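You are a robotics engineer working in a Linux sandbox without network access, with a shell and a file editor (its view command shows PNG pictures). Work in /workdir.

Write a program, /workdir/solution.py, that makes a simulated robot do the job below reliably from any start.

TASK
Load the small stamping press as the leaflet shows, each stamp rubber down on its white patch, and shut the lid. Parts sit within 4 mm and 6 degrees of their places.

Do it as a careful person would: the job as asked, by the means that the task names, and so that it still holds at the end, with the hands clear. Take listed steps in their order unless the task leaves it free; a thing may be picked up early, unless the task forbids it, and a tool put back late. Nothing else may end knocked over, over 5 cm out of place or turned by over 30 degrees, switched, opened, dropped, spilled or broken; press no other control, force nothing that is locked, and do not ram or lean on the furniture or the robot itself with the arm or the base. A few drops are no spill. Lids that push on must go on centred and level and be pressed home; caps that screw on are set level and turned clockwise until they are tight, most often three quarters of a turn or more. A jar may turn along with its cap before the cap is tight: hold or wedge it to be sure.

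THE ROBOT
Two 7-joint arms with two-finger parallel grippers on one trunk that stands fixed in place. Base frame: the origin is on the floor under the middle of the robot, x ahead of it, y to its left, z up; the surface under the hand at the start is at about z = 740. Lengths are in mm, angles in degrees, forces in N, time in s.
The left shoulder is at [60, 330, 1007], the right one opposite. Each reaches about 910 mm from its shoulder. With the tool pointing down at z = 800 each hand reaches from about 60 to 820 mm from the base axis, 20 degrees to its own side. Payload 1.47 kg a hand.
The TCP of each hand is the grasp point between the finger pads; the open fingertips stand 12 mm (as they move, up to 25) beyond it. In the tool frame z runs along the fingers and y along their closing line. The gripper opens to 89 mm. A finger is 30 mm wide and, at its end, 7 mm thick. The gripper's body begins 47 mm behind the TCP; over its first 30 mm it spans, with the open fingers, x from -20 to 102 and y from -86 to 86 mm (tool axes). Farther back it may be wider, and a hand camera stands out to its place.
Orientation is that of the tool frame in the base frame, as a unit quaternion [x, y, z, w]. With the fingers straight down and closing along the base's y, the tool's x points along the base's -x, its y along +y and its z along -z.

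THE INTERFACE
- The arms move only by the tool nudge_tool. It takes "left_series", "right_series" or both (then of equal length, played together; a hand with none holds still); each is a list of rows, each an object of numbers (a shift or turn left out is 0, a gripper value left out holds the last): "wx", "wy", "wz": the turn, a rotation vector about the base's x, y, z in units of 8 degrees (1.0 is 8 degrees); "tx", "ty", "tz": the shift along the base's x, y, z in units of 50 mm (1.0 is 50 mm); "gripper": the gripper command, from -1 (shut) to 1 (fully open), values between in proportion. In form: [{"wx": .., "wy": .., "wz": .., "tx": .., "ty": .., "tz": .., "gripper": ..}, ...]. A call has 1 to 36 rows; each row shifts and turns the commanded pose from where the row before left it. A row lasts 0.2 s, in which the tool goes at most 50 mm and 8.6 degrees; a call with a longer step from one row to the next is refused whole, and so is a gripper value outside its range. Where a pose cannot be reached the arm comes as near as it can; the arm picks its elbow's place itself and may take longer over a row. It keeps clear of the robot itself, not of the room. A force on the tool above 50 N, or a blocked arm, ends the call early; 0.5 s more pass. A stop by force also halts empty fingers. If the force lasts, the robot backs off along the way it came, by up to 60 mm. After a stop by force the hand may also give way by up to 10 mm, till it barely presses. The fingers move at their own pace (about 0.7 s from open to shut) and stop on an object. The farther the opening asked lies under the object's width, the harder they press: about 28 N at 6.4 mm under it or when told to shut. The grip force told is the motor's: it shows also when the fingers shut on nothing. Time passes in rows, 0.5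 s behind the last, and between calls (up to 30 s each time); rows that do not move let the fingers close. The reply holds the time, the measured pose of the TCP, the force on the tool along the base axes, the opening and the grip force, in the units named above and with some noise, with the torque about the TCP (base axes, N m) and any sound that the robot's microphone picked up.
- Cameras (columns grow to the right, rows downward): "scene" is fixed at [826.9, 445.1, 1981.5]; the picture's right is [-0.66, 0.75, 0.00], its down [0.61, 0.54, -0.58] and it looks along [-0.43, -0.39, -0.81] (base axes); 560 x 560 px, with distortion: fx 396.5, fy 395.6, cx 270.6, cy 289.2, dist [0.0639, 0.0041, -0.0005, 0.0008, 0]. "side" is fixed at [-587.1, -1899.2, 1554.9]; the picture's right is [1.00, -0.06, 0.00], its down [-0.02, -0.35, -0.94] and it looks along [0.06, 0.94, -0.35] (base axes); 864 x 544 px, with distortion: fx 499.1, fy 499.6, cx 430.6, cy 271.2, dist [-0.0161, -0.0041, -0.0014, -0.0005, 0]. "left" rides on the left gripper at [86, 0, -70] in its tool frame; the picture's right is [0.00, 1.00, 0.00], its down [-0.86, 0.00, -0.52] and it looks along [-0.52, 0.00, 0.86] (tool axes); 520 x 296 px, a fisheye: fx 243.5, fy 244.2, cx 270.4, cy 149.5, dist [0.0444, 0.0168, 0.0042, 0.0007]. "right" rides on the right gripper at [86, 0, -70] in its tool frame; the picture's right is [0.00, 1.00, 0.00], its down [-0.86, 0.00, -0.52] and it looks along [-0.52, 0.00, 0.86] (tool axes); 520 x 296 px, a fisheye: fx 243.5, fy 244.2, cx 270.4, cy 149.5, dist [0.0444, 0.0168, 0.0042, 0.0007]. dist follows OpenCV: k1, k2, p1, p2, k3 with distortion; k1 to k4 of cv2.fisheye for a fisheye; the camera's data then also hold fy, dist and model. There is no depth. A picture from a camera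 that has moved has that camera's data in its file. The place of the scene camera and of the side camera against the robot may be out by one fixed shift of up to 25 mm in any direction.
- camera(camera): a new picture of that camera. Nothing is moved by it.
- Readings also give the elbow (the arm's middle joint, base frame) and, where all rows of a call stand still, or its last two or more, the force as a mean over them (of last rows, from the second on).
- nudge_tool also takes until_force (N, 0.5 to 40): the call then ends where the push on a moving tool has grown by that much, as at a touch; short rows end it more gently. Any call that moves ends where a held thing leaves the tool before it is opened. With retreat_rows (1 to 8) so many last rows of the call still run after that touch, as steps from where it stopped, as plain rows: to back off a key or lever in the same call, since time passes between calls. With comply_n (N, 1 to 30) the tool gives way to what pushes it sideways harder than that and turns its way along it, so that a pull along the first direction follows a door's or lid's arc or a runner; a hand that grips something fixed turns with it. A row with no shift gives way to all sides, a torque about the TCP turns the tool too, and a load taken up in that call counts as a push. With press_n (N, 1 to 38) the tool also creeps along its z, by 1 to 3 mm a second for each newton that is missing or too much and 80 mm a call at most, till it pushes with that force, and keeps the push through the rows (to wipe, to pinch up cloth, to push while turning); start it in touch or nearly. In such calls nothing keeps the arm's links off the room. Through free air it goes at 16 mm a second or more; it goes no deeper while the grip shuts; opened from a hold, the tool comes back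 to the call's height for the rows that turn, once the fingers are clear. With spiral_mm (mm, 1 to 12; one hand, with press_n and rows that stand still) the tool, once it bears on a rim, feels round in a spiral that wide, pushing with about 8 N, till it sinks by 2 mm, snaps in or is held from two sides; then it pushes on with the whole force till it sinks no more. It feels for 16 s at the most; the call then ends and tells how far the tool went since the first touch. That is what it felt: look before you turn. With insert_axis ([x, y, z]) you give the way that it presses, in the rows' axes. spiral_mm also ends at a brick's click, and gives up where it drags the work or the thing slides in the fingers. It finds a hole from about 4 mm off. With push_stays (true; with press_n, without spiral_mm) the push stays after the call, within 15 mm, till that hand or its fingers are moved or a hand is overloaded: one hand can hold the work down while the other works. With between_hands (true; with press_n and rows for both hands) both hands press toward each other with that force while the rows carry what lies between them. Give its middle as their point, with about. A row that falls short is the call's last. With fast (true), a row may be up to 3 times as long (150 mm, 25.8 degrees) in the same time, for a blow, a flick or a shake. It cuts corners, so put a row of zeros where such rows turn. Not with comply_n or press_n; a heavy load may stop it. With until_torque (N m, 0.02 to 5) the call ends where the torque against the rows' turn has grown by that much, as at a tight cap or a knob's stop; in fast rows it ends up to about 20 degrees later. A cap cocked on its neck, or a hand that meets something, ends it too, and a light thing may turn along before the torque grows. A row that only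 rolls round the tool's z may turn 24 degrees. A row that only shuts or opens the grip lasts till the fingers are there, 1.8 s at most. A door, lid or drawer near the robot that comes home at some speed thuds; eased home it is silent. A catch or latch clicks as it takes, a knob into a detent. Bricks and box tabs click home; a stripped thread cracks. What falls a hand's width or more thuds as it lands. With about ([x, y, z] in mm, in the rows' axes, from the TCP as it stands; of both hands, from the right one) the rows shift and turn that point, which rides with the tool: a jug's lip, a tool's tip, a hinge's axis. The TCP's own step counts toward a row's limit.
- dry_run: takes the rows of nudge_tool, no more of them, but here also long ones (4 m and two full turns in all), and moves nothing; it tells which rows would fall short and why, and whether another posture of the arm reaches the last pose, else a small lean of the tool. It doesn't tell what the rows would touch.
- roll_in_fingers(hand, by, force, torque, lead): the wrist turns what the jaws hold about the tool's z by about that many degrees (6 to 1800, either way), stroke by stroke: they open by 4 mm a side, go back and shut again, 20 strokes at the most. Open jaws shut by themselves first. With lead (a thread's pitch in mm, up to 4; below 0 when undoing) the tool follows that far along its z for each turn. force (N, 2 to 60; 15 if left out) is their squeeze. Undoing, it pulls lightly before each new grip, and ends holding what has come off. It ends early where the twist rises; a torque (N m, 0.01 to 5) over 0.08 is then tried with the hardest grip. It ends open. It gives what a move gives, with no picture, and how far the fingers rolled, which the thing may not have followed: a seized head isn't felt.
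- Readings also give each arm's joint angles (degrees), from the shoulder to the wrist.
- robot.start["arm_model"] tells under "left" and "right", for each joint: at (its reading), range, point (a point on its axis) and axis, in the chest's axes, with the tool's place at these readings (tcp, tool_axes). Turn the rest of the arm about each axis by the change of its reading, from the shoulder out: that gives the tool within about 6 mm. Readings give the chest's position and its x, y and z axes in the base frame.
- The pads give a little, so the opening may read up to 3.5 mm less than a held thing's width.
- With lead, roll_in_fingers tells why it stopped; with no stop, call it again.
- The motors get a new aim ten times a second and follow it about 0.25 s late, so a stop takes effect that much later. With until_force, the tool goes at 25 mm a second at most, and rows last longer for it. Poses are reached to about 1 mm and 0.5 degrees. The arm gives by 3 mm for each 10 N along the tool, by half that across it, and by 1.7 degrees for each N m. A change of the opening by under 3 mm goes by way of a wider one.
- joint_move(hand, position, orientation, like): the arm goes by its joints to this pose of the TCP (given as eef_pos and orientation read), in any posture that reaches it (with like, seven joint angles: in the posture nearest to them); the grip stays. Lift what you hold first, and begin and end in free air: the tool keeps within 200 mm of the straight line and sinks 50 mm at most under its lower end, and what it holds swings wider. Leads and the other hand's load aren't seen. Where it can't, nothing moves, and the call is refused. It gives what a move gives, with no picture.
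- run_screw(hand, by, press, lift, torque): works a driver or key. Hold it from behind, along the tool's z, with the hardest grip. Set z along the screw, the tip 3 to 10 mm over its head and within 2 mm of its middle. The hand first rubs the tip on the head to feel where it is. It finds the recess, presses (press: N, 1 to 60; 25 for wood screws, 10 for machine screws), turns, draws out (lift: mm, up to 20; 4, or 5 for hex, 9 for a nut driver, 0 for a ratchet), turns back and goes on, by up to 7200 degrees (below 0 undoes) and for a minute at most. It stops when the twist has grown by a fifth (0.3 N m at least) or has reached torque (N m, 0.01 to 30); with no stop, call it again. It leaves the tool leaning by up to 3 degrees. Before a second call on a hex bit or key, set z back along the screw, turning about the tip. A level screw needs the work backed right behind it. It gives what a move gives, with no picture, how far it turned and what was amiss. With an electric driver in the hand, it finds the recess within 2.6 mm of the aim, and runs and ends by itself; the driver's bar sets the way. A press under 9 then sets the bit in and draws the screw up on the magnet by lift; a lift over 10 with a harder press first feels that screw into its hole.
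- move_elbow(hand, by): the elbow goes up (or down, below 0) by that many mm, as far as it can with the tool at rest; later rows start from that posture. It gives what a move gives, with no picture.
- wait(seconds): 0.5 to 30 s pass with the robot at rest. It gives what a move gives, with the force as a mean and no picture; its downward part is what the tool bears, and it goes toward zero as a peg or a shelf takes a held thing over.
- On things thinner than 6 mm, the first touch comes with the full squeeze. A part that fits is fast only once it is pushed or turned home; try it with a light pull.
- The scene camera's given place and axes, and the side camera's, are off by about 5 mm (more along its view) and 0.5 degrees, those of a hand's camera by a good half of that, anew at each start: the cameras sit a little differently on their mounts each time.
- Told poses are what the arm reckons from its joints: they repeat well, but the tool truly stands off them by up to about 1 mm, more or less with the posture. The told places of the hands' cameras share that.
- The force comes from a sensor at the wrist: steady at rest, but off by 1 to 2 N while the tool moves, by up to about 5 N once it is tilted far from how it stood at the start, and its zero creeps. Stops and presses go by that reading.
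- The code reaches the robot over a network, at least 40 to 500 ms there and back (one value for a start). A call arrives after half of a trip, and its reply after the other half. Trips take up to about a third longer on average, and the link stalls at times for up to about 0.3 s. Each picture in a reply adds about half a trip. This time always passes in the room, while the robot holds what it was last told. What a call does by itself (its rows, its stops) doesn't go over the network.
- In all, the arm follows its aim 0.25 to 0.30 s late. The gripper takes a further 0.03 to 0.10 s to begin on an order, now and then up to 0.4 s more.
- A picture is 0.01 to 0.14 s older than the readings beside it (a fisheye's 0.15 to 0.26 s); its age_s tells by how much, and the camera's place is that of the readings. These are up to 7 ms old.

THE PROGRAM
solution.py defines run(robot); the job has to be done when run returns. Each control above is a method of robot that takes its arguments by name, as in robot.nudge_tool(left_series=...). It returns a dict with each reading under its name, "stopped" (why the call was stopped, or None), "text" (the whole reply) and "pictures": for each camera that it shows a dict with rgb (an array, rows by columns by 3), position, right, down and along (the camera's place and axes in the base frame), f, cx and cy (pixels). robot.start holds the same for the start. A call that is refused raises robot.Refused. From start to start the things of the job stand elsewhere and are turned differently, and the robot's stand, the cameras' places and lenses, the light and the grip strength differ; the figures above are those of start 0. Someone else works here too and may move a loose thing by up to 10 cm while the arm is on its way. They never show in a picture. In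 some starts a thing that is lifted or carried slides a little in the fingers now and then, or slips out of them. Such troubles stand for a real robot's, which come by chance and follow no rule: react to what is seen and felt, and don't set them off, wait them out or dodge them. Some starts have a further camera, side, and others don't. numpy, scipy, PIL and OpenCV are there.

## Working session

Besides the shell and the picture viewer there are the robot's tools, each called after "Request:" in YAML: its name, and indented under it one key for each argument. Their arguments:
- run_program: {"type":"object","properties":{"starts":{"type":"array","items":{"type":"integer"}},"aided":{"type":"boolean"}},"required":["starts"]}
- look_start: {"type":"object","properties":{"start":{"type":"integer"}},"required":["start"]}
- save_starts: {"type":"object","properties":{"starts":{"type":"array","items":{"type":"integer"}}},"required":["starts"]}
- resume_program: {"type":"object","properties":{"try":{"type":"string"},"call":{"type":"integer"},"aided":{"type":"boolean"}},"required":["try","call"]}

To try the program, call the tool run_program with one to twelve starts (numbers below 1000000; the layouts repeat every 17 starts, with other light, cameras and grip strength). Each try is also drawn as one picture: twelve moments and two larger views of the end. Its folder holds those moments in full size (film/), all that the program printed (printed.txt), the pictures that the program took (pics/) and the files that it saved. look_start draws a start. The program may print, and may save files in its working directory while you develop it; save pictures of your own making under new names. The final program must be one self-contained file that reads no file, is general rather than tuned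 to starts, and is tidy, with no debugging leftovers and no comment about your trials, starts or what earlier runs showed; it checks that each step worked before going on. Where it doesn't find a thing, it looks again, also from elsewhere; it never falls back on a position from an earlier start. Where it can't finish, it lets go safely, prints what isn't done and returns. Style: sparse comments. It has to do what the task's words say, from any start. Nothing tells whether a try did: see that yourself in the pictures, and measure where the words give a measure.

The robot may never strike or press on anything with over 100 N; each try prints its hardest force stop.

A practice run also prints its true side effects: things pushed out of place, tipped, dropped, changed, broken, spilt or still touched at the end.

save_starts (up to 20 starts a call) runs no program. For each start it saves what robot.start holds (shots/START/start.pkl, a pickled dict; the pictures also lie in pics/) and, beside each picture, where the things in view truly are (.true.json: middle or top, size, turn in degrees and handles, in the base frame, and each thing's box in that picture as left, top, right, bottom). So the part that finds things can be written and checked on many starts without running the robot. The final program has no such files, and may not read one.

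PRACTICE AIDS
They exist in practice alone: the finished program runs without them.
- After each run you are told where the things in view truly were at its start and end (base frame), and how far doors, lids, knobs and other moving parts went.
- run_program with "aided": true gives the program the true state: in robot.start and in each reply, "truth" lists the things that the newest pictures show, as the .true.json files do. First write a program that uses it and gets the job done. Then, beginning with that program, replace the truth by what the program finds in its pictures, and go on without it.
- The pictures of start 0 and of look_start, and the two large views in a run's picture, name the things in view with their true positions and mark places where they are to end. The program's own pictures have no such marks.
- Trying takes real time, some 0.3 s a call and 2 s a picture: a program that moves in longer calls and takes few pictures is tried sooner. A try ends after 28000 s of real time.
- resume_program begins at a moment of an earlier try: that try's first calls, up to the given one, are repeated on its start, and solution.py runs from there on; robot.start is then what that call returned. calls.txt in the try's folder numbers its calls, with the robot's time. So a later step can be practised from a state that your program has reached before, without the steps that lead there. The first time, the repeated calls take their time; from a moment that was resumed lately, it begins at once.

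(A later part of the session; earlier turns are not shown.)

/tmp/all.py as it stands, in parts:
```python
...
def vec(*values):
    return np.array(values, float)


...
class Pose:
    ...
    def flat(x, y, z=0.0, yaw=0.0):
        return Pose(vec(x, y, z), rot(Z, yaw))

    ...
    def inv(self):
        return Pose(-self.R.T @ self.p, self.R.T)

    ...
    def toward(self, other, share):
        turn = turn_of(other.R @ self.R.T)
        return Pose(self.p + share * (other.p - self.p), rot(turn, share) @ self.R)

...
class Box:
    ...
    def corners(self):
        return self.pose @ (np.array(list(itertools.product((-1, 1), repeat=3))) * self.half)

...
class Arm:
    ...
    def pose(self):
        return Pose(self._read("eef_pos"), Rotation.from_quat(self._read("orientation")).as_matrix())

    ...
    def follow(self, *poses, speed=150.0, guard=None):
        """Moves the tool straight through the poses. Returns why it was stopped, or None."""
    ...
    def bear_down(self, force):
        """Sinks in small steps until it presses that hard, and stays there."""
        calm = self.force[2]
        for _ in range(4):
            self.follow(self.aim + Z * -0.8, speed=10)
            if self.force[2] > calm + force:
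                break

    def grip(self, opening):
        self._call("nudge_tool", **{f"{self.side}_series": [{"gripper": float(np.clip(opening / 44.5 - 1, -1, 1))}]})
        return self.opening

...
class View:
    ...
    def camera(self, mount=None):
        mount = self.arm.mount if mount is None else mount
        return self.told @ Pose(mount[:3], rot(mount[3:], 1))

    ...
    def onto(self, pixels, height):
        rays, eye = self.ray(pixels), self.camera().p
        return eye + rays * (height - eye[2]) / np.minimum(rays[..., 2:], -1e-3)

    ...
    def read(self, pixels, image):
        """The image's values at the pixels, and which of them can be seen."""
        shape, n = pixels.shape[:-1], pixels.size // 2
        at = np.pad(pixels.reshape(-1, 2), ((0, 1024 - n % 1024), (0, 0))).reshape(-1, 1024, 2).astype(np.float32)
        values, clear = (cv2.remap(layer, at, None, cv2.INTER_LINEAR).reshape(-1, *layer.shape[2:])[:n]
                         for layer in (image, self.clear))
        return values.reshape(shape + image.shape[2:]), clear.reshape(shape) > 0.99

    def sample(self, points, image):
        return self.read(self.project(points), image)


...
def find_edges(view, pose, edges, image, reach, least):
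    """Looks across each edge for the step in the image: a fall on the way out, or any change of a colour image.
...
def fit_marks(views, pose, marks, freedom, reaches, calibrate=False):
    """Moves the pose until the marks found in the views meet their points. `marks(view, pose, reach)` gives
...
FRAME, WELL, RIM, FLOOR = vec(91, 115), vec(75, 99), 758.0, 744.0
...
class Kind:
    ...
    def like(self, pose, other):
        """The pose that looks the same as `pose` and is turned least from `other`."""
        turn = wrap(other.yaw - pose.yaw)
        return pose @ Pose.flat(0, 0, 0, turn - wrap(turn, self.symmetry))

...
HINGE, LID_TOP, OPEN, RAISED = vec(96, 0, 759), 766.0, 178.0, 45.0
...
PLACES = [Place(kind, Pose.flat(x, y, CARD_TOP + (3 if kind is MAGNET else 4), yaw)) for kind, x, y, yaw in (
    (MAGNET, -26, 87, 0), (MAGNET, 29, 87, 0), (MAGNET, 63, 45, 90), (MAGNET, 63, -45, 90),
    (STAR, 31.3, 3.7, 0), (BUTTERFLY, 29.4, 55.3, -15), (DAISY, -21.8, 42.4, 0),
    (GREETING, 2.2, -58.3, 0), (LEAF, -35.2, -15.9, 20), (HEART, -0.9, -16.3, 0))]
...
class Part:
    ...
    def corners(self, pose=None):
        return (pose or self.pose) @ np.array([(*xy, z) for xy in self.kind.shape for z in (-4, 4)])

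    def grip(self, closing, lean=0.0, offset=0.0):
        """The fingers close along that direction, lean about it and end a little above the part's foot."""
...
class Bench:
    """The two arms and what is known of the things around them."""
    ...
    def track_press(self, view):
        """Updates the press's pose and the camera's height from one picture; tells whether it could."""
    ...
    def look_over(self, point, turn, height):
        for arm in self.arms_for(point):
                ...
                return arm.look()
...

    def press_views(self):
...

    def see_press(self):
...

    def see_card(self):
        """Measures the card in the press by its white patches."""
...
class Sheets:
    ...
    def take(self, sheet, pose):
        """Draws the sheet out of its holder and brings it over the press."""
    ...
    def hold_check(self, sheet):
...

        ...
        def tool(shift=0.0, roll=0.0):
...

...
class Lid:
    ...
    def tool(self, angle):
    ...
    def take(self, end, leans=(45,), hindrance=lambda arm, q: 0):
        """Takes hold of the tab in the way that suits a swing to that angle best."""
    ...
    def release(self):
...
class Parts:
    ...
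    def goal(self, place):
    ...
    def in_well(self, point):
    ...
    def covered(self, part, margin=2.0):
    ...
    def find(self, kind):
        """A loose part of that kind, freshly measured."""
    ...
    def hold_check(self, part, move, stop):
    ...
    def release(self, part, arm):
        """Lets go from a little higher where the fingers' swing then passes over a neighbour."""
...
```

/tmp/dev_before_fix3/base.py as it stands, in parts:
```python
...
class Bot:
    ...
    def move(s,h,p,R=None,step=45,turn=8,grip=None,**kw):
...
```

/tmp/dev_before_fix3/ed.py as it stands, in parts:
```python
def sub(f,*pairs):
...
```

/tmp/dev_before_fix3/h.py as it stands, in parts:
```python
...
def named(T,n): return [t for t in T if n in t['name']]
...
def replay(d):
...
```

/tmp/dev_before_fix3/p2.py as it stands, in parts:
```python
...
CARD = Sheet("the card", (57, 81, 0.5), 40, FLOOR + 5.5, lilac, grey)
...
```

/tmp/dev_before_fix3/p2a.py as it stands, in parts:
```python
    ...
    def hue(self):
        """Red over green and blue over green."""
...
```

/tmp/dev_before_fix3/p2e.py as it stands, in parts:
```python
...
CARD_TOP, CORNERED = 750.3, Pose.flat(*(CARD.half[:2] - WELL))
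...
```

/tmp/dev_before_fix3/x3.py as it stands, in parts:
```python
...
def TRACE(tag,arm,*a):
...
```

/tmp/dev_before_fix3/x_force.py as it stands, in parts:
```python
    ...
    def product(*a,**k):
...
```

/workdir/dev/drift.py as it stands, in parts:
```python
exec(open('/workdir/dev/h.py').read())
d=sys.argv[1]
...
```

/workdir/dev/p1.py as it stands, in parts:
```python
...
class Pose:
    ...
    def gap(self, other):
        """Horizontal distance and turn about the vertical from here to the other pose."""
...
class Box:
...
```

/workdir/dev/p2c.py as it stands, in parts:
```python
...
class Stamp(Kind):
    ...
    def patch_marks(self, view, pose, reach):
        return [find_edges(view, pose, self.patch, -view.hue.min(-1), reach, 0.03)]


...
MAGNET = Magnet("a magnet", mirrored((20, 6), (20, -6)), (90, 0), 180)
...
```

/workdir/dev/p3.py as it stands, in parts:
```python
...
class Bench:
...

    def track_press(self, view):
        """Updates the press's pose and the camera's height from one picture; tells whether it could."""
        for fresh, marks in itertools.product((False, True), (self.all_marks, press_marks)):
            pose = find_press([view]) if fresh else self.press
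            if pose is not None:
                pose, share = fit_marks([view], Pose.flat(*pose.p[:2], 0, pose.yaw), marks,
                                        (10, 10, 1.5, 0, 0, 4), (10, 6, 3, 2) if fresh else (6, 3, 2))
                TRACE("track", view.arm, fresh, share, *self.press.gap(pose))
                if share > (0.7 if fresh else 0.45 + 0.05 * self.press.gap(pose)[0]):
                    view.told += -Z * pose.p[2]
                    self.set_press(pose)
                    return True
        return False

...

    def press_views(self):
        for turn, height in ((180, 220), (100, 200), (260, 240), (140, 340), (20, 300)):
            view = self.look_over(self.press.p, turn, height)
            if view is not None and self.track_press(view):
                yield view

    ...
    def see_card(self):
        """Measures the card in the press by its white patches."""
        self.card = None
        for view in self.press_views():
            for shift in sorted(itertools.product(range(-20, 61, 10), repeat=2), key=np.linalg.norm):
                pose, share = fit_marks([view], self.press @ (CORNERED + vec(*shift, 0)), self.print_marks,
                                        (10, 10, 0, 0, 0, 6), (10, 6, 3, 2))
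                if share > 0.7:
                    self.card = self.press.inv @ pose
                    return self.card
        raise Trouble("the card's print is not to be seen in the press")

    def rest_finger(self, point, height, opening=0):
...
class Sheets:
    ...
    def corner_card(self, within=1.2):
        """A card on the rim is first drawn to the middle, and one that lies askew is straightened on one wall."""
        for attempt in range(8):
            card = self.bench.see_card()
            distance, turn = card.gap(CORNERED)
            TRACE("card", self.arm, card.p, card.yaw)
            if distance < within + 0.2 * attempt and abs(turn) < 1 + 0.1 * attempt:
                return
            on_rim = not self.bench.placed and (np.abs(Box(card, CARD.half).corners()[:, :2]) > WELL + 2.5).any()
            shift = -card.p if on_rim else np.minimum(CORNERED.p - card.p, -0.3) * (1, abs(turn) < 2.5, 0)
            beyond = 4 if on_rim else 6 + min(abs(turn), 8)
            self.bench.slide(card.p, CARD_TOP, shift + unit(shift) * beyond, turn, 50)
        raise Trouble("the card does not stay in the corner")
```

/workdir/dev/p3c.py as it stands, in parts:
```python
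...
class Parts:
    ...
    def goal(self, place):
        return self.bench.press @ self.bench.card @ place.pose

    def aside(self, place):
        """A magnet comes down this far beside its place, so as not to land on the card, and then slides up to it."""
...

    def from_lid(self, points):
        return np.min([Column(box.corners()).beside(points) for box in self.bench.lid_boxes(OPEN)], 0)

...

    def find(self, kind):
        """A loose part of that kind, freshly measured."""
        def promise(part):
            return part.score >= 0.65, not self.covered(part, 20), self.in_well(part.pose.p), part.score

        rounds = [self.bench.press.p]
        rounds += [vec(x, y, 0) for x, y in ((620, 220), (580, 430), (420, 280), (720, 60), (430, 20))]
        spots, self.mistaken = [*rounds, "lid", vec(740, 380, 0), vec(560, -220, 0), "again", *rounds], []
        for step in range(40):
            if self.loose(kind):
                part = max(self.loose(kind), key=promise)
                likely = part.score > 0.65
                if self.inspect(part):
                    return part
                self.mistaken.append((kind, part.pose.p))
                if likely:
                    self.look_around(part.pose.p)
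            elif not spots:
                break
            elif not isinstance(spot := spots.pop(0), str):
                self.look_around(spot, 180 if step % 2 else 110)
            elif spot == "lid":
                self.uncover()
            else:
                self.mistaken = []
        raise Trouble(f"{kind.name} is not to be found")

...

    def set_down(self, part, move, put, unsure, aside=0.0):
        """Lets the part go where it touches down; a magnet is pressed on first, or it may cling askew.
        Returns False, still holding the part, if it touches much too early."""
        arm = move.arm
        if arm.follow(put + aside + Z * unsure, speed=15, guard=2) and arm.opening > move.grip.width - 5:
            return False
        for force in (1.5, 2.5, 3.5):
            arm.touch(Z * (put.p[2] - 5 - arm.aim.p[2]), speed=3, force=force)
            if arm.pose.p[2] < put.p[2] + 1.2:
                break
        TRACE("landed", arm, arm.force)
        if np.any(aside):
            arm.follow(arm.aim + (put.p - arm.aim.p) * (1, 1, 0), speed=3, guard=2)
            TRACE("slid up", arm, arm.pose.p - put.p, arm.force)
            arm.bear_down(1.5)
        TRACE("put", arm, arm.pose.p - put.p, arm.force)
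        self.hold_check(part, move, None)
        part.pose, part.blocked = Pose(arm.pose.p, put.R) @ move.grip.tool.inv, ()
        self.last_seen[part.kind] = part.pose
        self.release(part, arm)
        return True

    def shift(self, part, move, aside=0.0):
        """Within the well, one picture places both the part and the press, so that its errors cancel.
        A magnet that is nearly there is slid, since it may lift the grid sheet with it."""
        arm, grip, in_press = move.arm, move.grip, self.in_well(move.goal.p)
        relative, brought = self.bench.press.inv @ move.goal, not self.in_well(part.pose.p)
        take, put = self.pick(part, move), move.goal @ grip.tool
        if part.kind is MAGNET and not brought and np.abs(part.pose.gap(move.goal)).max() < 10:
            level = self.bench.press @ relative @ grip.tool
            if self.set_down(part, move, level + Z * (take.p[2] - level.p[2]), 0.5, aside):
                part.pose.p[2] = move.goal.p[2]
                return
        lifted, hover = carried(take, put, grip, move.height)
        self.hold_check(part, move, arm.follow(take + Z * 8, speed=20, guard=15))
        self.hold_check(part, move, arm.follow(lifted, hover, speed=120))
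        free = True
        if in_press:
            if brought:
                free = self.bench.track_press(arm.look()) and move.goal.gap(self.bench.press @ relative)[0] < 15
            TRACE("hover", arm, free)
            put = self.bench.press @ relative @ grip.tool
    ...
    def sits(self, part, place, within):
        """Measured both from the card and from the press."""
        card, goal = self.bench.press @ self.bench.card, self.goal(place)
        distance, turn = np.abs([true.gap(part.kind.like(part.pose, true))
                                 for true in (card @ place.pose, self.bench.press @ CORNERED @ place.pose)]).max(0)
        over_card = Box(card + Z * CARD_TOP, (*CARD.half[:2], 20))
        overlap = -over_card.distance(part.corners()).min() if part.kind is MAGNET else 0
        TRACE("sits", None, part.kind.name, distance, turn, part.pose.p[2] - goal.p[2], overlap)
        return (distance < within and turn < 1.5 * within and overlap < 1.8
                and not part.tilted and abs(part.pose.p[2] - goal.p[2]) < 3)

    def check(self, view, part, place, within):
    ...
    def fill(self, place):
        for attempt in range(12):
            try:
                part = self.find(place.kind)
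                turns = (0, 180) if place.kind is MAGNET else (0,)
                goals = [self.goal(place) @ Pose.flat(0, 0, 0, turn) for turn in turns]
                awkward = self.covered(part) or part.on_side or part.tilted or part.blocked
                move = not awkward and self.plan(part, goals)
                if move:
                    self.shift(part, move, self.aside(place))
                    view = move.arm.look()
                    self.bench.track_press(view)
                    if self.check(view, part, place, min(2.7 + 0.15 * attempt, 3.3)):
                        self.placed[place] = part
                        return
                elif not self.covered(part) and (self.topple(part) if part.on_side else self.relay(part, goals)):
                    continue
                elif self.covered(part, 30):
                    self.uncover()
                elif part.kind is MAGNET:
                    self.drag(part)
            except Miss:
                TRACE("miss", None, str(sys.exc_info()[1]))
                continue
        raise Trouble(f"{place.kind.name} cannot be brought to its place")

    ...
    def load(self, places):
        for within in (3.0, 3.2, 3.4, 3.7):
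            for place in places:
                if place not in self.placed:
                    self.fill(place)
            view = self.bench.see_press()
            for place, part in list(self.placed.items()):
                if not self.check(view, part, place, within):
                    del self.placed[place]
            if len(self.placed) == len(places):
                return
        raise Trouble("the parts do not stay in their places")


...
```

```bash
cd /workdir; cat > dev/x_mag.py <<'E'
import numpy as np
def state(robot):
    T={}
    for t in robot.camera(camera='scene').get('truth') or []: 'size' in t and T.setdefault((t['name'],tuple(t['centre'])),t)
    T=[t for t in T.values() if any(n in t['name'] for n in ('stamping press','grid','lilac','teal')) and abs(t['centre'][1])<130 and t['centre'][0]<660 and not ('teal' in t['name'] and t['centre'][0]>505)]
    return np.array([t['centre'][:2] for t in sorted(T,key=lambda t:(t['name'],t['centre'][1]))])
def run(robot):
    r=robot.start; z=r['left_eef_pos'][2]; print(z)
    out={}
    def go(to,speed,**k):
        nonlocal z
        n=int(abs(to-z)/(0.2*speed))+1
        r=robot.nudge_tool(left_series=[dict(tz=(to-z)/50/n)]*n,**k); z=r['left_eef_pos'][2] if r['stopped'] else to; return r
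    a=state(robot)
    for rep in range(6):
        for name,speed,k in (('fast',25,{}),('mid',8,{}),('midg',6,dict(until_force=4)),('slowg',3,dict(until_force=1.5))):
            r=go(778.0 if not k else 772.5,speed,**k); f=r['left_ft_force'][2]; zz=r['left_eef_pos'][2]; b=state(robot)
            go(785,20); c=state(robot)
            d=lambda p,q: int(np.abs(p-q).max()) if p.shape==q.shape else -1
            out.setdefault(name,[]).append(f"{d(a,b)}/{d(b,c)}({zz:.1f},{f:.1f})"); a=c
    for k,v in out.items(): print(k,*v)
    print(a.tolist())
E
cp dev/x_mag.py solution.py
```

```text
(no output)
```

Request:
resume_program:
  try: "072_start278"
  call: 293
  aided: true

```text
start 278: the program ran to its end; ended at 634 s after 97 calls; force stops 0; side effects: wp magnet2 is still touched; picture: runs/077_start278/film.png
truly, at the start (base frame, mm): small stamping press middle [550.0, -2.0, 749.0], turned 92.0 degrees; daisy rubber stamp middle [745.0, 412.0, 752.0], turned 90.0 degrees; butterfly rubber stamp middle [745.0, 348.0, 752.0], turned 90.0 degrees; star rubber stamp middle [746.0, 284.0, 752.0], turned 90.0 degrees; leaf rubber stamp middle [678.0, 420.0, 752.0], turned 90.0 degrees; heart rubber stamp middle [677.0, 372.0, 752.0], turned 90.0 degrees; greeting rubber stamp middle [678.0, 298.0, 752.0], turned 90.0 degrees; teal magnet middle [619.0, 321.0, 752.0], turned -139.0 degrees; teal magnet middle [681.0, 517.0, 744.0], turned -50.0 degrees; teal magnet middle [581.0, 487.0, 744.0], turned 111.0 degrees; teal magnet middle [699.0, 100.0, 744.0], turned 105.0 degrees; lilac card panel middle [611.0, -245.0, 803.0], turned -67.0 degrees; magnetic grid sheet middle [627.0, -282.0, 820.0], turned -67.0 degrees; thick foam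 pad middle [642.0, -319.0, 820.0], turned 113.0 degrees; small press lid middle [544.0, 188.0, 760.0], turned to 178.0 degrees (shut 0.0, open 178.0); sheet holder middle [627.0, -282.0, 756.0], turned -67.0 degrees
truly, at the end (base frame, mm): small stamping press middle [552.0, -3.0, 749.0], turned 92.0 degrees; daisy rubber stamp middle [745.0, 412.0, 752.0], turned 90.0 degrees; butterfly rubber stamp middle [745.0, 348.0, 752.0], turned 90.0 degrees; star rubber stamp middle [746.0, 284.0, 752.0], turned 90.0 degrees; leaf rubber stamp middle [678.0, 420.0, 752.0], turned 90.0 degrees; heart rubber stamp middle [677.0, 372.0, 752.0], turned 90.0 degrees; greeting rubber stamp middle [678.0, 298.0, 752.0], turned 90.0 degrees; teal magnet middle [480.0, 1.0, 753.0], turned -88.0 degrees; teal magnet middle [681.0, 517.0, 744.0], turned -50.0 degrees; teal magnet middle [520.0, 43.0, 760.0], turned -179.0 degrees; teal magnet middle [481.0, -54.0, 753.0], turned 92.0 degrees; lilac card panel middle [569.0, -20.0, 750.0], turned 92.0 degrees; magnetic grid sheet middle [552.0, -7.0, 749.0], turned 92.0 degrees; thick foam pad middle [551.0, -7.0, 746.0], turned 92.0 degrees; small press lid middle [546.0, 186.0, 760.0], turned to 178.0 degrees (shut 0.0, open 178.0); stamp board middle [660.0, 350.0, 744.0], turned -90.0 degrees
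truly, parts that move: small press lid turns from 0 (shut) to 178 (open) degrees: 178 at the start, 178 to 178 on the way, 178 at the end
783.3
fast 1/0(778.5,0.9) 1/0(778.6,0.4) 1/0(778.5,0.2) 1/0(778.5,0.8) 0/0(778.8,1.1) 2/0(778.5,0.9)
mid 1/0(778.6,0.6) 1/0(778.4,0.9) 0/0(778.6,1.2) 0/0(778.6,1.7) 3/0(778.6,1.1) 1/0(778.5,1.5)
midg 1/0(778.6,0.2) 3/0(778.8,-0.8) 1/0(778.6,0.6) 1/0(778.7,0.3) 1/0(779.1,0.2) 1/0(778.7,0.2)
slowg 1/0(779.7,-0.6) 1/0(778.5,0.2) 0/0(778.8,0.4) 1/0(778.9,0.1) 1/0(779.0,0.1) 1/0(778.6,0.3)
[[569.0, -20.0], [552.0, -7.0], [552.0, -3.0], [481.0, -54.0], [480.0, 1.0]]
```

```bash
cd /workdir; grep -n -i "butter" runs/072_start277/trace.txt | cut -c1-220 | tail -20; tail -32 runs/072_start277/trace.txt | cut -c1-420; cat dev/p3b.py
```

```text
170:986 inspect the butterfly stamp [744.5 199.7 753. ] -90 [-0.  0.  1.] 0.88  l o33.6
171:993 refit the butterfly stamp 1.0 0.19 -0.58  l o34.8
173:1003 held  l o25.9 |butter hand[-1.9 -0.1 22. ] y-1 t180
175:1017 put [ 0.  -0.2 -0.8] [0.2 0.2 0.2]  l o25.9 |butter hand[-1.8 -0.1 22.5] y0 t180
176:1017 release the butterfly stamp 0  l o25.9
177:1027 inspect the butterfly stamp [460.4  59.2 745.4] -91 [-0.  0.  1.] 0.98  l o30.8
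178:1037 refit the butterfly stamp 1.0 2.0 0.52  r o35.2
180:1048 held  r o25.9 |butter hand[-7.4 -1.4 24. ] y-0 t179
182:1054 hover True  r o25.9 |butter hand[-7.2 -0.7 25.1] y0 t179
184:1063 put [-0.1 -0.1 -0.2] [ 0.2  0.8 -0.6]  r o25.9 |butter hand[-7.4 -1.2 24.3] y0 t179
185:1063 release the butterfly stamp 4  r o25.9
187:1069 refit the butterfly stamp 0.99 2.8 0.72  r o30.8
188:1069 sits the butterfly stamp 3.4 0.77 0.00 0  |butter [ 13.5  35.  754. ] y166 t180
190:1076 inspect the butterfly stamp [713.1 -84.  755.6] -104 [0. 0. 1.] 1.0  r o30.8
191:1076 sits the butterfly stamp 2.8 0.61 1.3 0 
254:1279 refit the butterfly stamp 0.65 1.6 0.11  l o88.8
255:1279 sits the butterfly stamp 3.1 0.71 1.3 0 
257:1287 inspect the butterfly stamp [711.4 -83.1 755.1] -104 [-0.  0.  1.] 0.85  l o88.8
258:1287 sits the butterfly stamp 2.7 1.3 0.77 0 
285:1361 swing 0.00 None [ 0.5  0.3 -1.2]  r o48.0 |small  [  3.5   0.  749. ] y0 t0 |daisy  [-39.5  25.  754. ] y-180 t180 |butter [ 14.5  35.  754. ] y166 t180 |star r [ 13.5 -13.  754. ] y179 t180 |leaf r [-52.5 -34. 
1287 inspect the butterfly stamp [711.4 -83.1 755.1] -104 [-0.  0.  1.] 0.85  l o88.8
1287 sits the butterfly stamp 2.7 1.3 0.77 0 
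1287 refit the daisy stamp 1.0 1.0 0.02  l o88.8
1287 sits the daisy stamp 1.9 0.29 0.00 0 
1287 refit the greeting stamp 0.94 1.5 0.13  l o88.8
1287 sits the greeting stamp 1.5 0.85 0.00 0 
1287 refit the leaf stamp 0.87 0.31 -0.83  l o88.8
1287 sits the leaf stamp 0.26 1.4 0.00 0 
1287 refit the heart stamp 1.0 1.2 0.31  l o88.8
1287 sits the heart stamp 0.72 0.24 0.00 0 
1293 track False 0.88 0.25 -0.03  l o88.8
1293 tab 0.00 1.0 0.00  l o88.8
1293 tab 178.0 0.35 0.33  l o88.8
1297 track False 0.96 1.1 0.02  l o88.8
1297 tab 0.00 1.0 0.00  l o88.8
1297 tab 178.0 0.00 0.00  l o88.8
1304 track False 0.94 1.4 0.17  l o88.8
1304 tab 0.00 1.0 0.00  l o88.8
1304 tab 178.0 0.00 0.00  l o88.8
1309 track False 0.89 1.3 -0.23  l o88.8
1309 tab 0.00 1.0 0.00  l o88.8
1309 tab 178.0 0.00 0.00  l o88.8
1314 track False 0.88 0.37 -0.02  l o88.8
1314 tab 0.00 1.0 0.00  l o88.8
1314 tab 178.0 1.0 0.93  l o88.8
1325 track False 0.42 3.0 0.53  r o61.9
1325 track False 0.42 3.0 0.53  r o61.9
1333 tab -1 45 [ 0.2 -0.3  0.2]  r o61.9
1361 swing 0.00 None [ 0.5  0.3 -1.2]  r o48.0 |small  [  3.5   0.  749. ] y0 t0 |daisy  [-39.5  25.  754. ] y-180 t180 |butter [ 14.5  35.  754. ] y166 t180 |star r [ 13.5 -13.  754. ] y179 t180 |leaf r [-52.5 -34.  754. ] y-161 t180 |heart  [-19.5 -35.  754. ] y-180 t180 |greeti [-14.5 -76.  754. ] y179 t180 |teal m [-42.5  70.  753. ] y-180 t0 |teal m [ 13.5  69.  753. ] y-180 t0 |teal m [ 46.5 -63.  753. ] y90 t0
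1371 track False 0.86 1.2 0.32  r o88.8
1371 tab 0.00 1.0 1.00  r o88.8
END fo1.1 gr0.5 li0.6 te1.6 te2.3 te1.7 te1.7 st0.4 bu3.8 da0.6 gr1.6 le0.9 he1.0 lid[-0.2]


# ---------------------------------------------------------------- the lid

class Lid:
    """A corner of each finger pinches the ends of the tab, which turns between them."""

    def __init__(self, bench):
        self.bench, self.arm, self.side, self.lean = bench, None, 1, 45

    def tool(self, angle):
        share = np.clip((120 - angle) / (120 - RAISED), 0, 1)
        lean, ahead = 45 + share * (self.lean - 45), self.bench.press.R @ X * self.side
        x, z = cos(lean) * ahead + sin(lean) * Z, sin(lean) * ahead - cos(lean) * Z
        pinch = self.bench.lid_frame(angle) @ (TAB - 2.5 * X)
        return Pose(pinch + 11.5 * x - (tip_reach(48) - 3.5) * z, np.c_[x, np.cross(z, x), z])

    def arc(self, start, end):
        return [self.tool(angle) for angle in np.linspace(start, end, int(abs(end - start) / 5) + 2)[1:]]

    def angle_in(self, view):
        """Open, shut or None, by where the tab shows."""
        for angle in (0.0, OPEN):
            values, seen = view.sample(self.bench.lid_frame(angle) @ (TAB + plane((0, 0), (2, 18), 2, 0)), teal(view))
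            TRACE("tab", view.arm, angle, float(seen.mean()), float((values * seen).mean()))
            if (values * seen).mean() > 0.4:
                return angle
        return None

    def see(self):
        nearer = (self.bench.look_over(self.bench.lid_frame(OPEN) @ TAB, turn, 240) for turn in (180, 0, 90))
        for view in itertools.chain(self.bench.press_views(), filter(None, nearer)):
            angle = self.angle_in(view)
            if angle is not None:
                self.set(angle)
                return angle
        raise Trouble("the lid's tab is not to be seen")

    def set(self, angle):
        self.bench.lid_angle = angle
        self.bench.set_press(self.bench.press)

    def take(self, end, leans=(45,), hindrance=lambda arm, q: 0):
        """Takes hold of the tab in the way that suits a swing to that angle best."""
        start, options = self.bench.lid_angle, []
        for arm, self.side, self.lean in itertools.product((self.bench.left, self.bench.right), (1, -1), leans):
            if self.side < 0 or self.lean > 0:
                plan = arm.plan([self.tool(start) + Z * 50, self.tool(start)] + self.arc(start, end)[::-4][::-1], 62)
                if plan:
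                    options.append((plan[0] + hindrance(arm, plan[2]), plan[1], arm, self.side, self.lean))
        if not options:
            raise Trouble("the lid is out of reach")
        _, q, self.arm, self.side, self.lean = min(options, key=lambda option: option[0])
        self.arm.grip(62)
        self.arm.travel(self.tool(start) + Z * 50, q)
        self.bench.track_press(self.arm.look())
        self.arm.follow(self.tool(start) + Z * 25, speed=60)
        self.arm.trim(self.tool(start) + Z * 25)
        self.arm.follow(self.tool(start), speed=10, guard=3)
        TRACE("tab", self.arm, self.side, self.lean, self.arm.pose.p - self.tool(start).p)
        if np.linalg.norm(self.arm.pose.p - self.tool(start).p) > 3 or self.arm.grip(45) < 46.2:
            self.release()
            raise Miss("the fingers got no hold of the lid's tab")

    def swing(self, end):
        """Slows down near either end."""
        start = self.bench.lid_angle
        first, last = np.clip((start, end), 6, OPEN - 6)
        stop = (self.arm.follow(*self.arc(start, first), speed=20, guard=10)
                or self.arm.follow(*self.arc(first, last), speed=60))
        for guard in () if stop else (3, 5, 8):
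            self.arm.follow(self.tool(end + 2 * np.sign(end - last)), speed=5, guard=guard)
            if self.arm.pose.p[2] < self.tool(end).p[2] + 1 or end == RAISED:
                break
        TRACE("swing", self.arm, end, stop, self.arm.pose.p - self.tool(end).p)
        self.set(end)
        if stop or self.arm.opening < 46.2:
            self.release()
            raise Miss("the lid did not follow")

    def release(self):
        self.arm.grip(62)
        self.arm.follow(self.arm.aim + Z * 60, speed=60)
        self.arm.busy = False

    def turn_to(self, end):
        for _ in range(4):
            if self.see() == end:
                return
            with suppress(Miss):
                self.take(end)
                self.swing(end)
                self.release()
        if self.see() != end:
            raise Trouble("the lid does not turn")

    @contextmanager
    def raised(self, point):
        """Holds the lid up so that the other hand can work around the point."""
        def hindrance(arm, q):
            other = arm.other
            tools = [Pose(np.r_[point[:2], 790], outward(other, point, lean) @ rot(Z, turn) @ DOWN)
                     for lean in (0, 20) for turn in range(0, 360, 90)]
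            return sum(other.plan([tool, tool + Z * 60], 89, arm.body(q) + (0, 0, 0, 30)) is None for tool in tools)

        self.turn_to(OPEN)
        self.take(RAISED, (45, 15, -25), hindrance)
        self.swing(RAISED)
        self.arm.busy = True
        try:
            yield
        finally:
            self.arm.other.let_go()
            self.arm.other.park()
            with suppress(Miss):
                self.swing(OPEN)
                self.release()
            self.turn_to(OPEN)
```

```bash
cd /workdir; rm -rf /tmp/dev_before_fix4; cp -r dev /tmp/dev_before_fix4; cat dev/ed.py; cat > /tmp/e.py <<'E'
exec(open('/workdir/dev/ed.py').read())
sub('p2c','''        return [find_edges(view, pose, self.patch, -view.hue.min(-1), reach, 0.03)]
''','''        """Edges that a glare has washed out count less."""
        *found, visible = find_edges(view, pose, self.patch, -view.hue.min(-1), reach, 0.03)
        around, seen = view.sample(pose @ (self.patch[:, 0] + 2 * self.patch[:, 2]), view.rgb.min(2))
        return [(*found, max(len(found[0]), visible - 0.7 * (around[seen] > 240).sum()))]
''')
sub('p3','''    def track_press(self, view):
        """Updates the press's pose and the camera's height from one picture; tells whether it could."""
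        for fresh, marks in itertools.product((False, True), (self.all_marks, press_marks)):
''','''    def track_press(self, view, by_card=True):
        """Updates the press's pose and the camera's height from one picture; tells whether it could."""
        for fresh, marks in itertools.product((False, True), [self.all_marks] * by_card + [press_marks]):
''','''    def press_views(self):
        for turn, height in ((180, 220), (100, 200), (260, 240), (140, 340), (20, 300)):
            view = self.look_over(self.press.p, turn, height)
            if view is not None and self.track_press(view):
''','''    def press_views(self, by_card=True):
        for turn, height in ((180, 220), (100, 200), (260, 240), (140, 340), (20, 300), (220, 180), (60, 180)):
            view = self.look_over(self.press.p, turn, height)
            if view is not None and self.track_press(view, by_card):
''','''        """Measures the card in the press by its white patches."""
        self.card = None
        for view in self.press_views():
''','''        """Measures the card in the press by its white patches and its stamps. Returns the view."""
        for view in self.press_views(by_card=False):
''','''                    self.card = self.press.inv @ pose
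                    return self.card
''','''                    self.card = self.press.inv @ pose
                    TRACE("see card", view.arm, self.card.p - CORNERED.p, self.card.yaw, share)
                    return view
''','''            card = self.bench.see_card()
            distance, turn''','''            self.bench.see_card()
            card = self.bench.card
            distance, turn''')
sub('p3c','''        return self.bench.press @ self.bench.card @ place.pose

''','''        return self.bench.press @ self.bench.card.toward(CORNERED, 0.5) @ place.pose

''','''    def from_lid(self, points):''','''    def overlap(self, part):
        """How far the part reaches over the card's edge."""
        card = Box(self.bench.press @ self.bench.card + Z * CARD_TOP, (*CARD.half[:2], 20))
        return -card.distance(part.corners()).min()

    def from_lid(self, points):''','''    def find(self, kind):
        """A loose part of that kind, freshly measured."""
        def promise(part):
            return part.score >= 0.65, not self.covered(part, 20), self.in_well(part.pose.p), part.score

        rounds = [self.bench.press.p]
''','''    def find(self, place):
        """A loose part for that place, freshly measured; of those in the well, the nearest."""
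        def promise(part):
            away = part.pose.gap(self.goal(place))[0] if self.in_well(part.pose.p) else np.inf
            return part.score >= 0.65, not self.covered(part, 20), -away, part.score

        kind, rounds = place.kind, [self.bench.press.p]
''','part = self.find(place.kind)','part = self.find(place)',
'''    def set_down(self, part, move, put, unsure, aside=0.0):
        """Lets the part go where it touches down; a magnet is pressed on first, or it may cling askew.
        Returns False, still holding the part, if it touches much too early."""
''','''    def leave(self, part, move, put, slide):
        """A magnet is pressed on as it slides, or it may cling askew or drag the grid sheet along."""
        arm = move.arm
        if slide:
            arm.bear_down(2.0)
            TRACE("pressed", arm, arm.pose.p - put.p, arm.force)
            arm.follow(put + Z * (arm.aim.p[2] - put.p[2]), speed=3, guard=3)
        TRACE("put", arm, arm.pose.p - put.p, arm.force)
        self.hold_check(part, move, None)
        part.pose, part.blocked = Pose(arm.pose.p, put.R) @ move.grip.tool.inv, ()
        self.last_seen[part.kind] = part.pose
        self.release(part, arm)

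    def set_down(self, part, move, put, unsure, aside=0.0):
        """Lets the part go where it touches down. Returns False, still holding it, if it touches much too early."""
''','''        if np.any(aside):
            arm.follow(arm.aim + (put.p - arm.aim.p) * (1, 1, 0), speed=3, guard=2)
            TRACE("slid up", arm, arm.pose.p - put.p, arm.force)
            arm.bear_down(1.5)
        TRACE("put", arm, arm.pose.p - put.p, arm.force)
        self.hold_check(part, move, None)
        part.pose, part.blocked = Pose(arm.pose.p, put.R) @ move.grip.tool.inv, ()
        self.last_seen[part.kind] = part.pose
        self.release(part, arm)
        return True
''','''        self.leave(part, move, put, np.any(aside))
        return True
''','''        A magnet that is nearly there is slid, since it may lift the grid sheet with it."""''','''        A magnet that is nearly there is slid, since it jolts the sheets each time that it snaps on."""''',
'''        if part.kind is MAGNET and not brought and np.abs(part.pose.gap(move.goal)).max() < 10:
            level = self.bench.press @ relative @ grip.tool
            if self.set_down(part, move, level + Z * (take.p[2] - level.p[2]), 0.5, aside):
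                part.pose.p[2] = move.goal.p[2]
                return
''','''        if np.any(aside) and np.abs(part.pose.gap(move.goal)).max() < 10 and self.overlap(part) < 1.8:
            self.leave(part, move, self.bench.press @ relative @ grip.tool, slide=True)
            part.pose.p[2] = move.goal.p[2]
            return
''','''        card, goal = self.bench.press @ self.bench.card, self.goal(place)
        distance, turn = np.abs([true.gap(part.kind.like(part.pose, true))
                                 for true in (card @ place.pose, self.bench.press @ CORNERED @ place.pose)]).max(0)
        over_card = Box(card + Z * CARD_TOP, (*CARD.half[:2], 20))
        overlap = -over_card.distance(part.corners()).min() if part.kind is MAGNET else 0
        TRACE("sits", None, part.kind.name, distance, turn, part.pose.p[2] - goal.p[2], overlap)
        return (distance < within and turn < 1.5 * within and overlap < 1.8
                and not part.tilted and abs(part.pose.p[2] - goal.p[2]) < 3)
''','''        goals = [self.bench.press @ card @ place.pose for card in (self.bench.card, CORNERED)]
        distance, turn = np.abs([goal.gap(part.kind.like(part.pose, goal)) for goal in goals]).max(0)
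        overlap = self.overlap(part) if part.kind is MAGNET else 0
        TRACE("sits", None, part.kind.name, distance, turn, part.pose.p[2] - place.pose.p[2], overlap)
        return (distance < within and turn < 1.5 * within and overlap < 1.8
                and not part.tilted and abs(part.pose.p[2] - place.pose.p[2]) < 3)
''','''            view = self.bench.see_press()
            for place, part in list''','''            view = self.bench.see_card()
            for place, part in list''')
E
python3 /tmp/e.py; sh mk.sh dev/x3.py
```

```text
def sub(f,*pairs):
    p=f'/workdir/dev/{f}.py'; s=open(p).read()
    for a,b in zip(pairs[::2],pairs[1::2]):
        assert s.count(a)==1,(f,s.count(a),a); s=s.replace(a,b)
    open(p,'w').write(s)
```

```bash
cd /workdir; cat > dev/t_card.py <<'E'
exec(open('/workdir/dev/h.py').read())
for d in sys.argv[1:]:
    arms,views,T=replay(d)
    vs=[v for v in views if v.tag=='look_over' and (v.card or (d.endswith('269') and v.t>335)) and np.linalg.norm(v.onto(v.centre,RIM)[:2]-v.press.p[:2])<120]
    out=[]
    for v in vs[:1]+vs[1:2]+vs[-3:-1]:
        b=Bench.__new__(Bench); b.placed={}; b.card=v.card; b.press=v.press; b.room={}; b.lid_angle=OPEN
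        pr=named(v.truth,'stamping press'); cd=named(v.truth,'lilac')
        if not pr or not cd: continue
        if not b.track_press(v,False): out.append('notrack'); continue
        P=Pose.flat(*pr[0]['centre'][:2],0,b.press.yaw)@Pose.flat(-3.5,0)
        for pl in PLACES[4:]:
            t=named(v.truth,pl.kind.name.split()[1]+' rubber')
            if t and np.linalg.norm((P@CORNERED@pl.pose).p[:2]-t[0]['centre'][:2])<6:
                pose,s=fit_marks([v],b.press@v.card@pl.pose,pl.kind.marks,(4,4,0,0,0,4),(5,3,2)); b.placed[pl]=Part(pl.kind,pose)
        res=[]
        for shift in ((0,0),(20,0),(0,20),(30,30),(-20,40)):
            pose,share=fit_marks([v],b.press@(CORNERED+vec(*shift,0)),b.print_marks,(10,10,0,0,0,6),(10,6,3,2))
            res.append((share,np.linalg.norm((b.press.inv@pose).p[:2]-(P.inv@vec(*cd[0]['centre']))[:2])))
        out.append(f"n{len(b.placed)} s{res[0][0]:.2f} e{res[0][1]:.1f} w{max([s for s,e in res if e>3]+[0]):.2f}")
    print(d[-3:],' | '.join(out),flush=True)
E
(python3 dev/t_card.py runs/072_start* > /tmp/c1.txt 2>&1 & python3 dev/t_card.py runs/071_start* > /tmp/c2.txt 2>&1; wait); cat /tmp/c1.txt /tmp/c2.txt
```

```text
269 n0 s0.73 e0.1 w0.18 | n0 s0.92 e0.3 w0.18 | n0 s0.91 e0.4 w0.27 | n0 s0.24 e0.4 w0.12
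270 n0 s0.99 e0.6 w0.20 | n0 s0.99 e1.2 w0.21 | n0 s0.99 e0.9 w0.23 | n0 s0.99 e0.1 w0.21
271 n0 s0.99 e0.5 w0.19 | n6 s0.84 e1.0 w0.21 | n6 s0.83 e1.0 w0.20
272 n0 s1.00 e0.7 w0.22 | n6 s0.90 e0.6 w0.28 | n6 s0.90 e0.6 w0.28 | n6 s0.91 e0.7 w0.24
273 n0 s0.99 e0.9 w0.20 | n6 s0.92 e1.0 w0.26 | n6 s0.92 e1.0 w0.23 | n6 s0.92 e0.9 w0.24
274 n0 s1.00 e0.8 w0.22 | n0 s1.00 e0.9 w0.20 | n6 s0.93 e0.6 w0.27 | n6 s0.90 e0.7 w0.26
275 n0 s1.00 e0.6 w0.22 | n6 s0.89 e0.6 w0.23 | n6 s0.90 e0.5 w0.23 | n6 s0.93 e0.4 w0.23
276 n0 s1.00 e0.6 w0.20 | n3 s0.96 e0.2 w0.28 | n6 s0.89 e1.0 w0.26 | n6 s0.93 e1.1 w0.26
277 n0 s1.00 e0.6 w0.21 | n6 s0.91 e0.9 w0.26 | n6 s0.88 e0.8 w0.31 | n6 s0.89 e0.8 w0.33
278 n0 s1.00 e0.1 w0.21 | n6 s0.97 e0.1 w0.26 | n6 s0.96 e1.5 w0.24 | n6 s0.96 e1.5 w0.24
279 n0 s1.00 e0.1 w0.20 | n0 s1.00 e0.5 w0.22 | n6 s0.87 e0.9 w0.24 | n6 s0.84 e1.0 w0.30
280 n0 s1.00 e1.1 w0.20 | n6 s0.95 e1.1 w0.26 | n6 s0.92 e1.1 w0.25 | n6 s0.96 e1.1 w0.29
249 n0 s0.99 e0.7 w0.22 | n2 s0.99 e0.6 w0.23 | n6 s0.92 e0.7 w0.23 | n6 s0.93 e0.6 w0.24
252 n0 s1.00 e0.1 w0.22 | n0 s1.00 e0.5 w0.21 | n6 s0.96 e0.6 w0.26 | n6 s0.97 e0.6 w0.28
259 n0 s1.00 e0.8 w0.24 | n6 s0.90 e0.8 w0.27 | n6 s0.94 e0.7 w0.25 | n6 s0.86 e0.7 w0.24
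260 n0 s1.00 e1.4 w0.20 | n6 s0.96 e1.3 w0.29 | n6 s0.93 e1.3 w0.35 | n6 s0.94 e1.3 w0.37
261 n0 s1.00 e0.4 w0.22 | n6 s0.98 e0.4 w0.29 | n6 s0.96 e0.4 w0.28 | n6 s0.88 e0.4 w0.33
262 n0 s1.00 e0.2 w0.21 | n0 s1.00 e0.5 w0.21 | n6 s0.93 e0.3 w0.27 | n6 s0.87 e0.3 w0.29
263 n0 s1.00 e0.4 w0.20 | n6 s0.96 e0.4 w0.26 | n6 s0.94 e0.4 w0.24 | n6 s0.96 e0.5 w0.27
264 n0 s1.00 e0.6 w0.25 | n6 s0.94 e0.6 w0.28 | n6 s0.84 e0.5 w0.28 | n6 s0.87 e0.6 w0.27
265 n0 s1.00 e0.5 w0.11 | n0 s1.00 e0.6 w0.24 | n6 s0.87 e0.7 w0.25 | n6 s0.87 e0.7 w0.23
266 n0 s0.99 e0.6 w0.23 | n6 s0.91 e0.7 w0.27 | n6 s0.91 e0.7 w0.26 | n6 s0.95 e0.7 w0.26
267 n0 s0.94 e0.4 w0.20 | n6 s0.87 e0.7 w0.24 | n6 s0.77 e0.7 w0.26 | n6 s0.91 e0.6 w0.25
268 n0 s1.00 e0.6 w0.21 | n6 s0.94 e0.6 w0.26 | n6 s0.93 e0.6 w0.25 | n6 s0.95 e0.6 w0.24
```

```bash
cd /workdir; cat > /tmp/e.py <<'E'
exec(open('/workdir/dev/ed.py').read())
sub('p3','''                if share > 0.7:
                    self.card =''','''                if share > 0.55:
                    self.card =''')
E
python3 /tmp/e.py; sh mk.sh dev/x3.py
```

```text
(no output)
```

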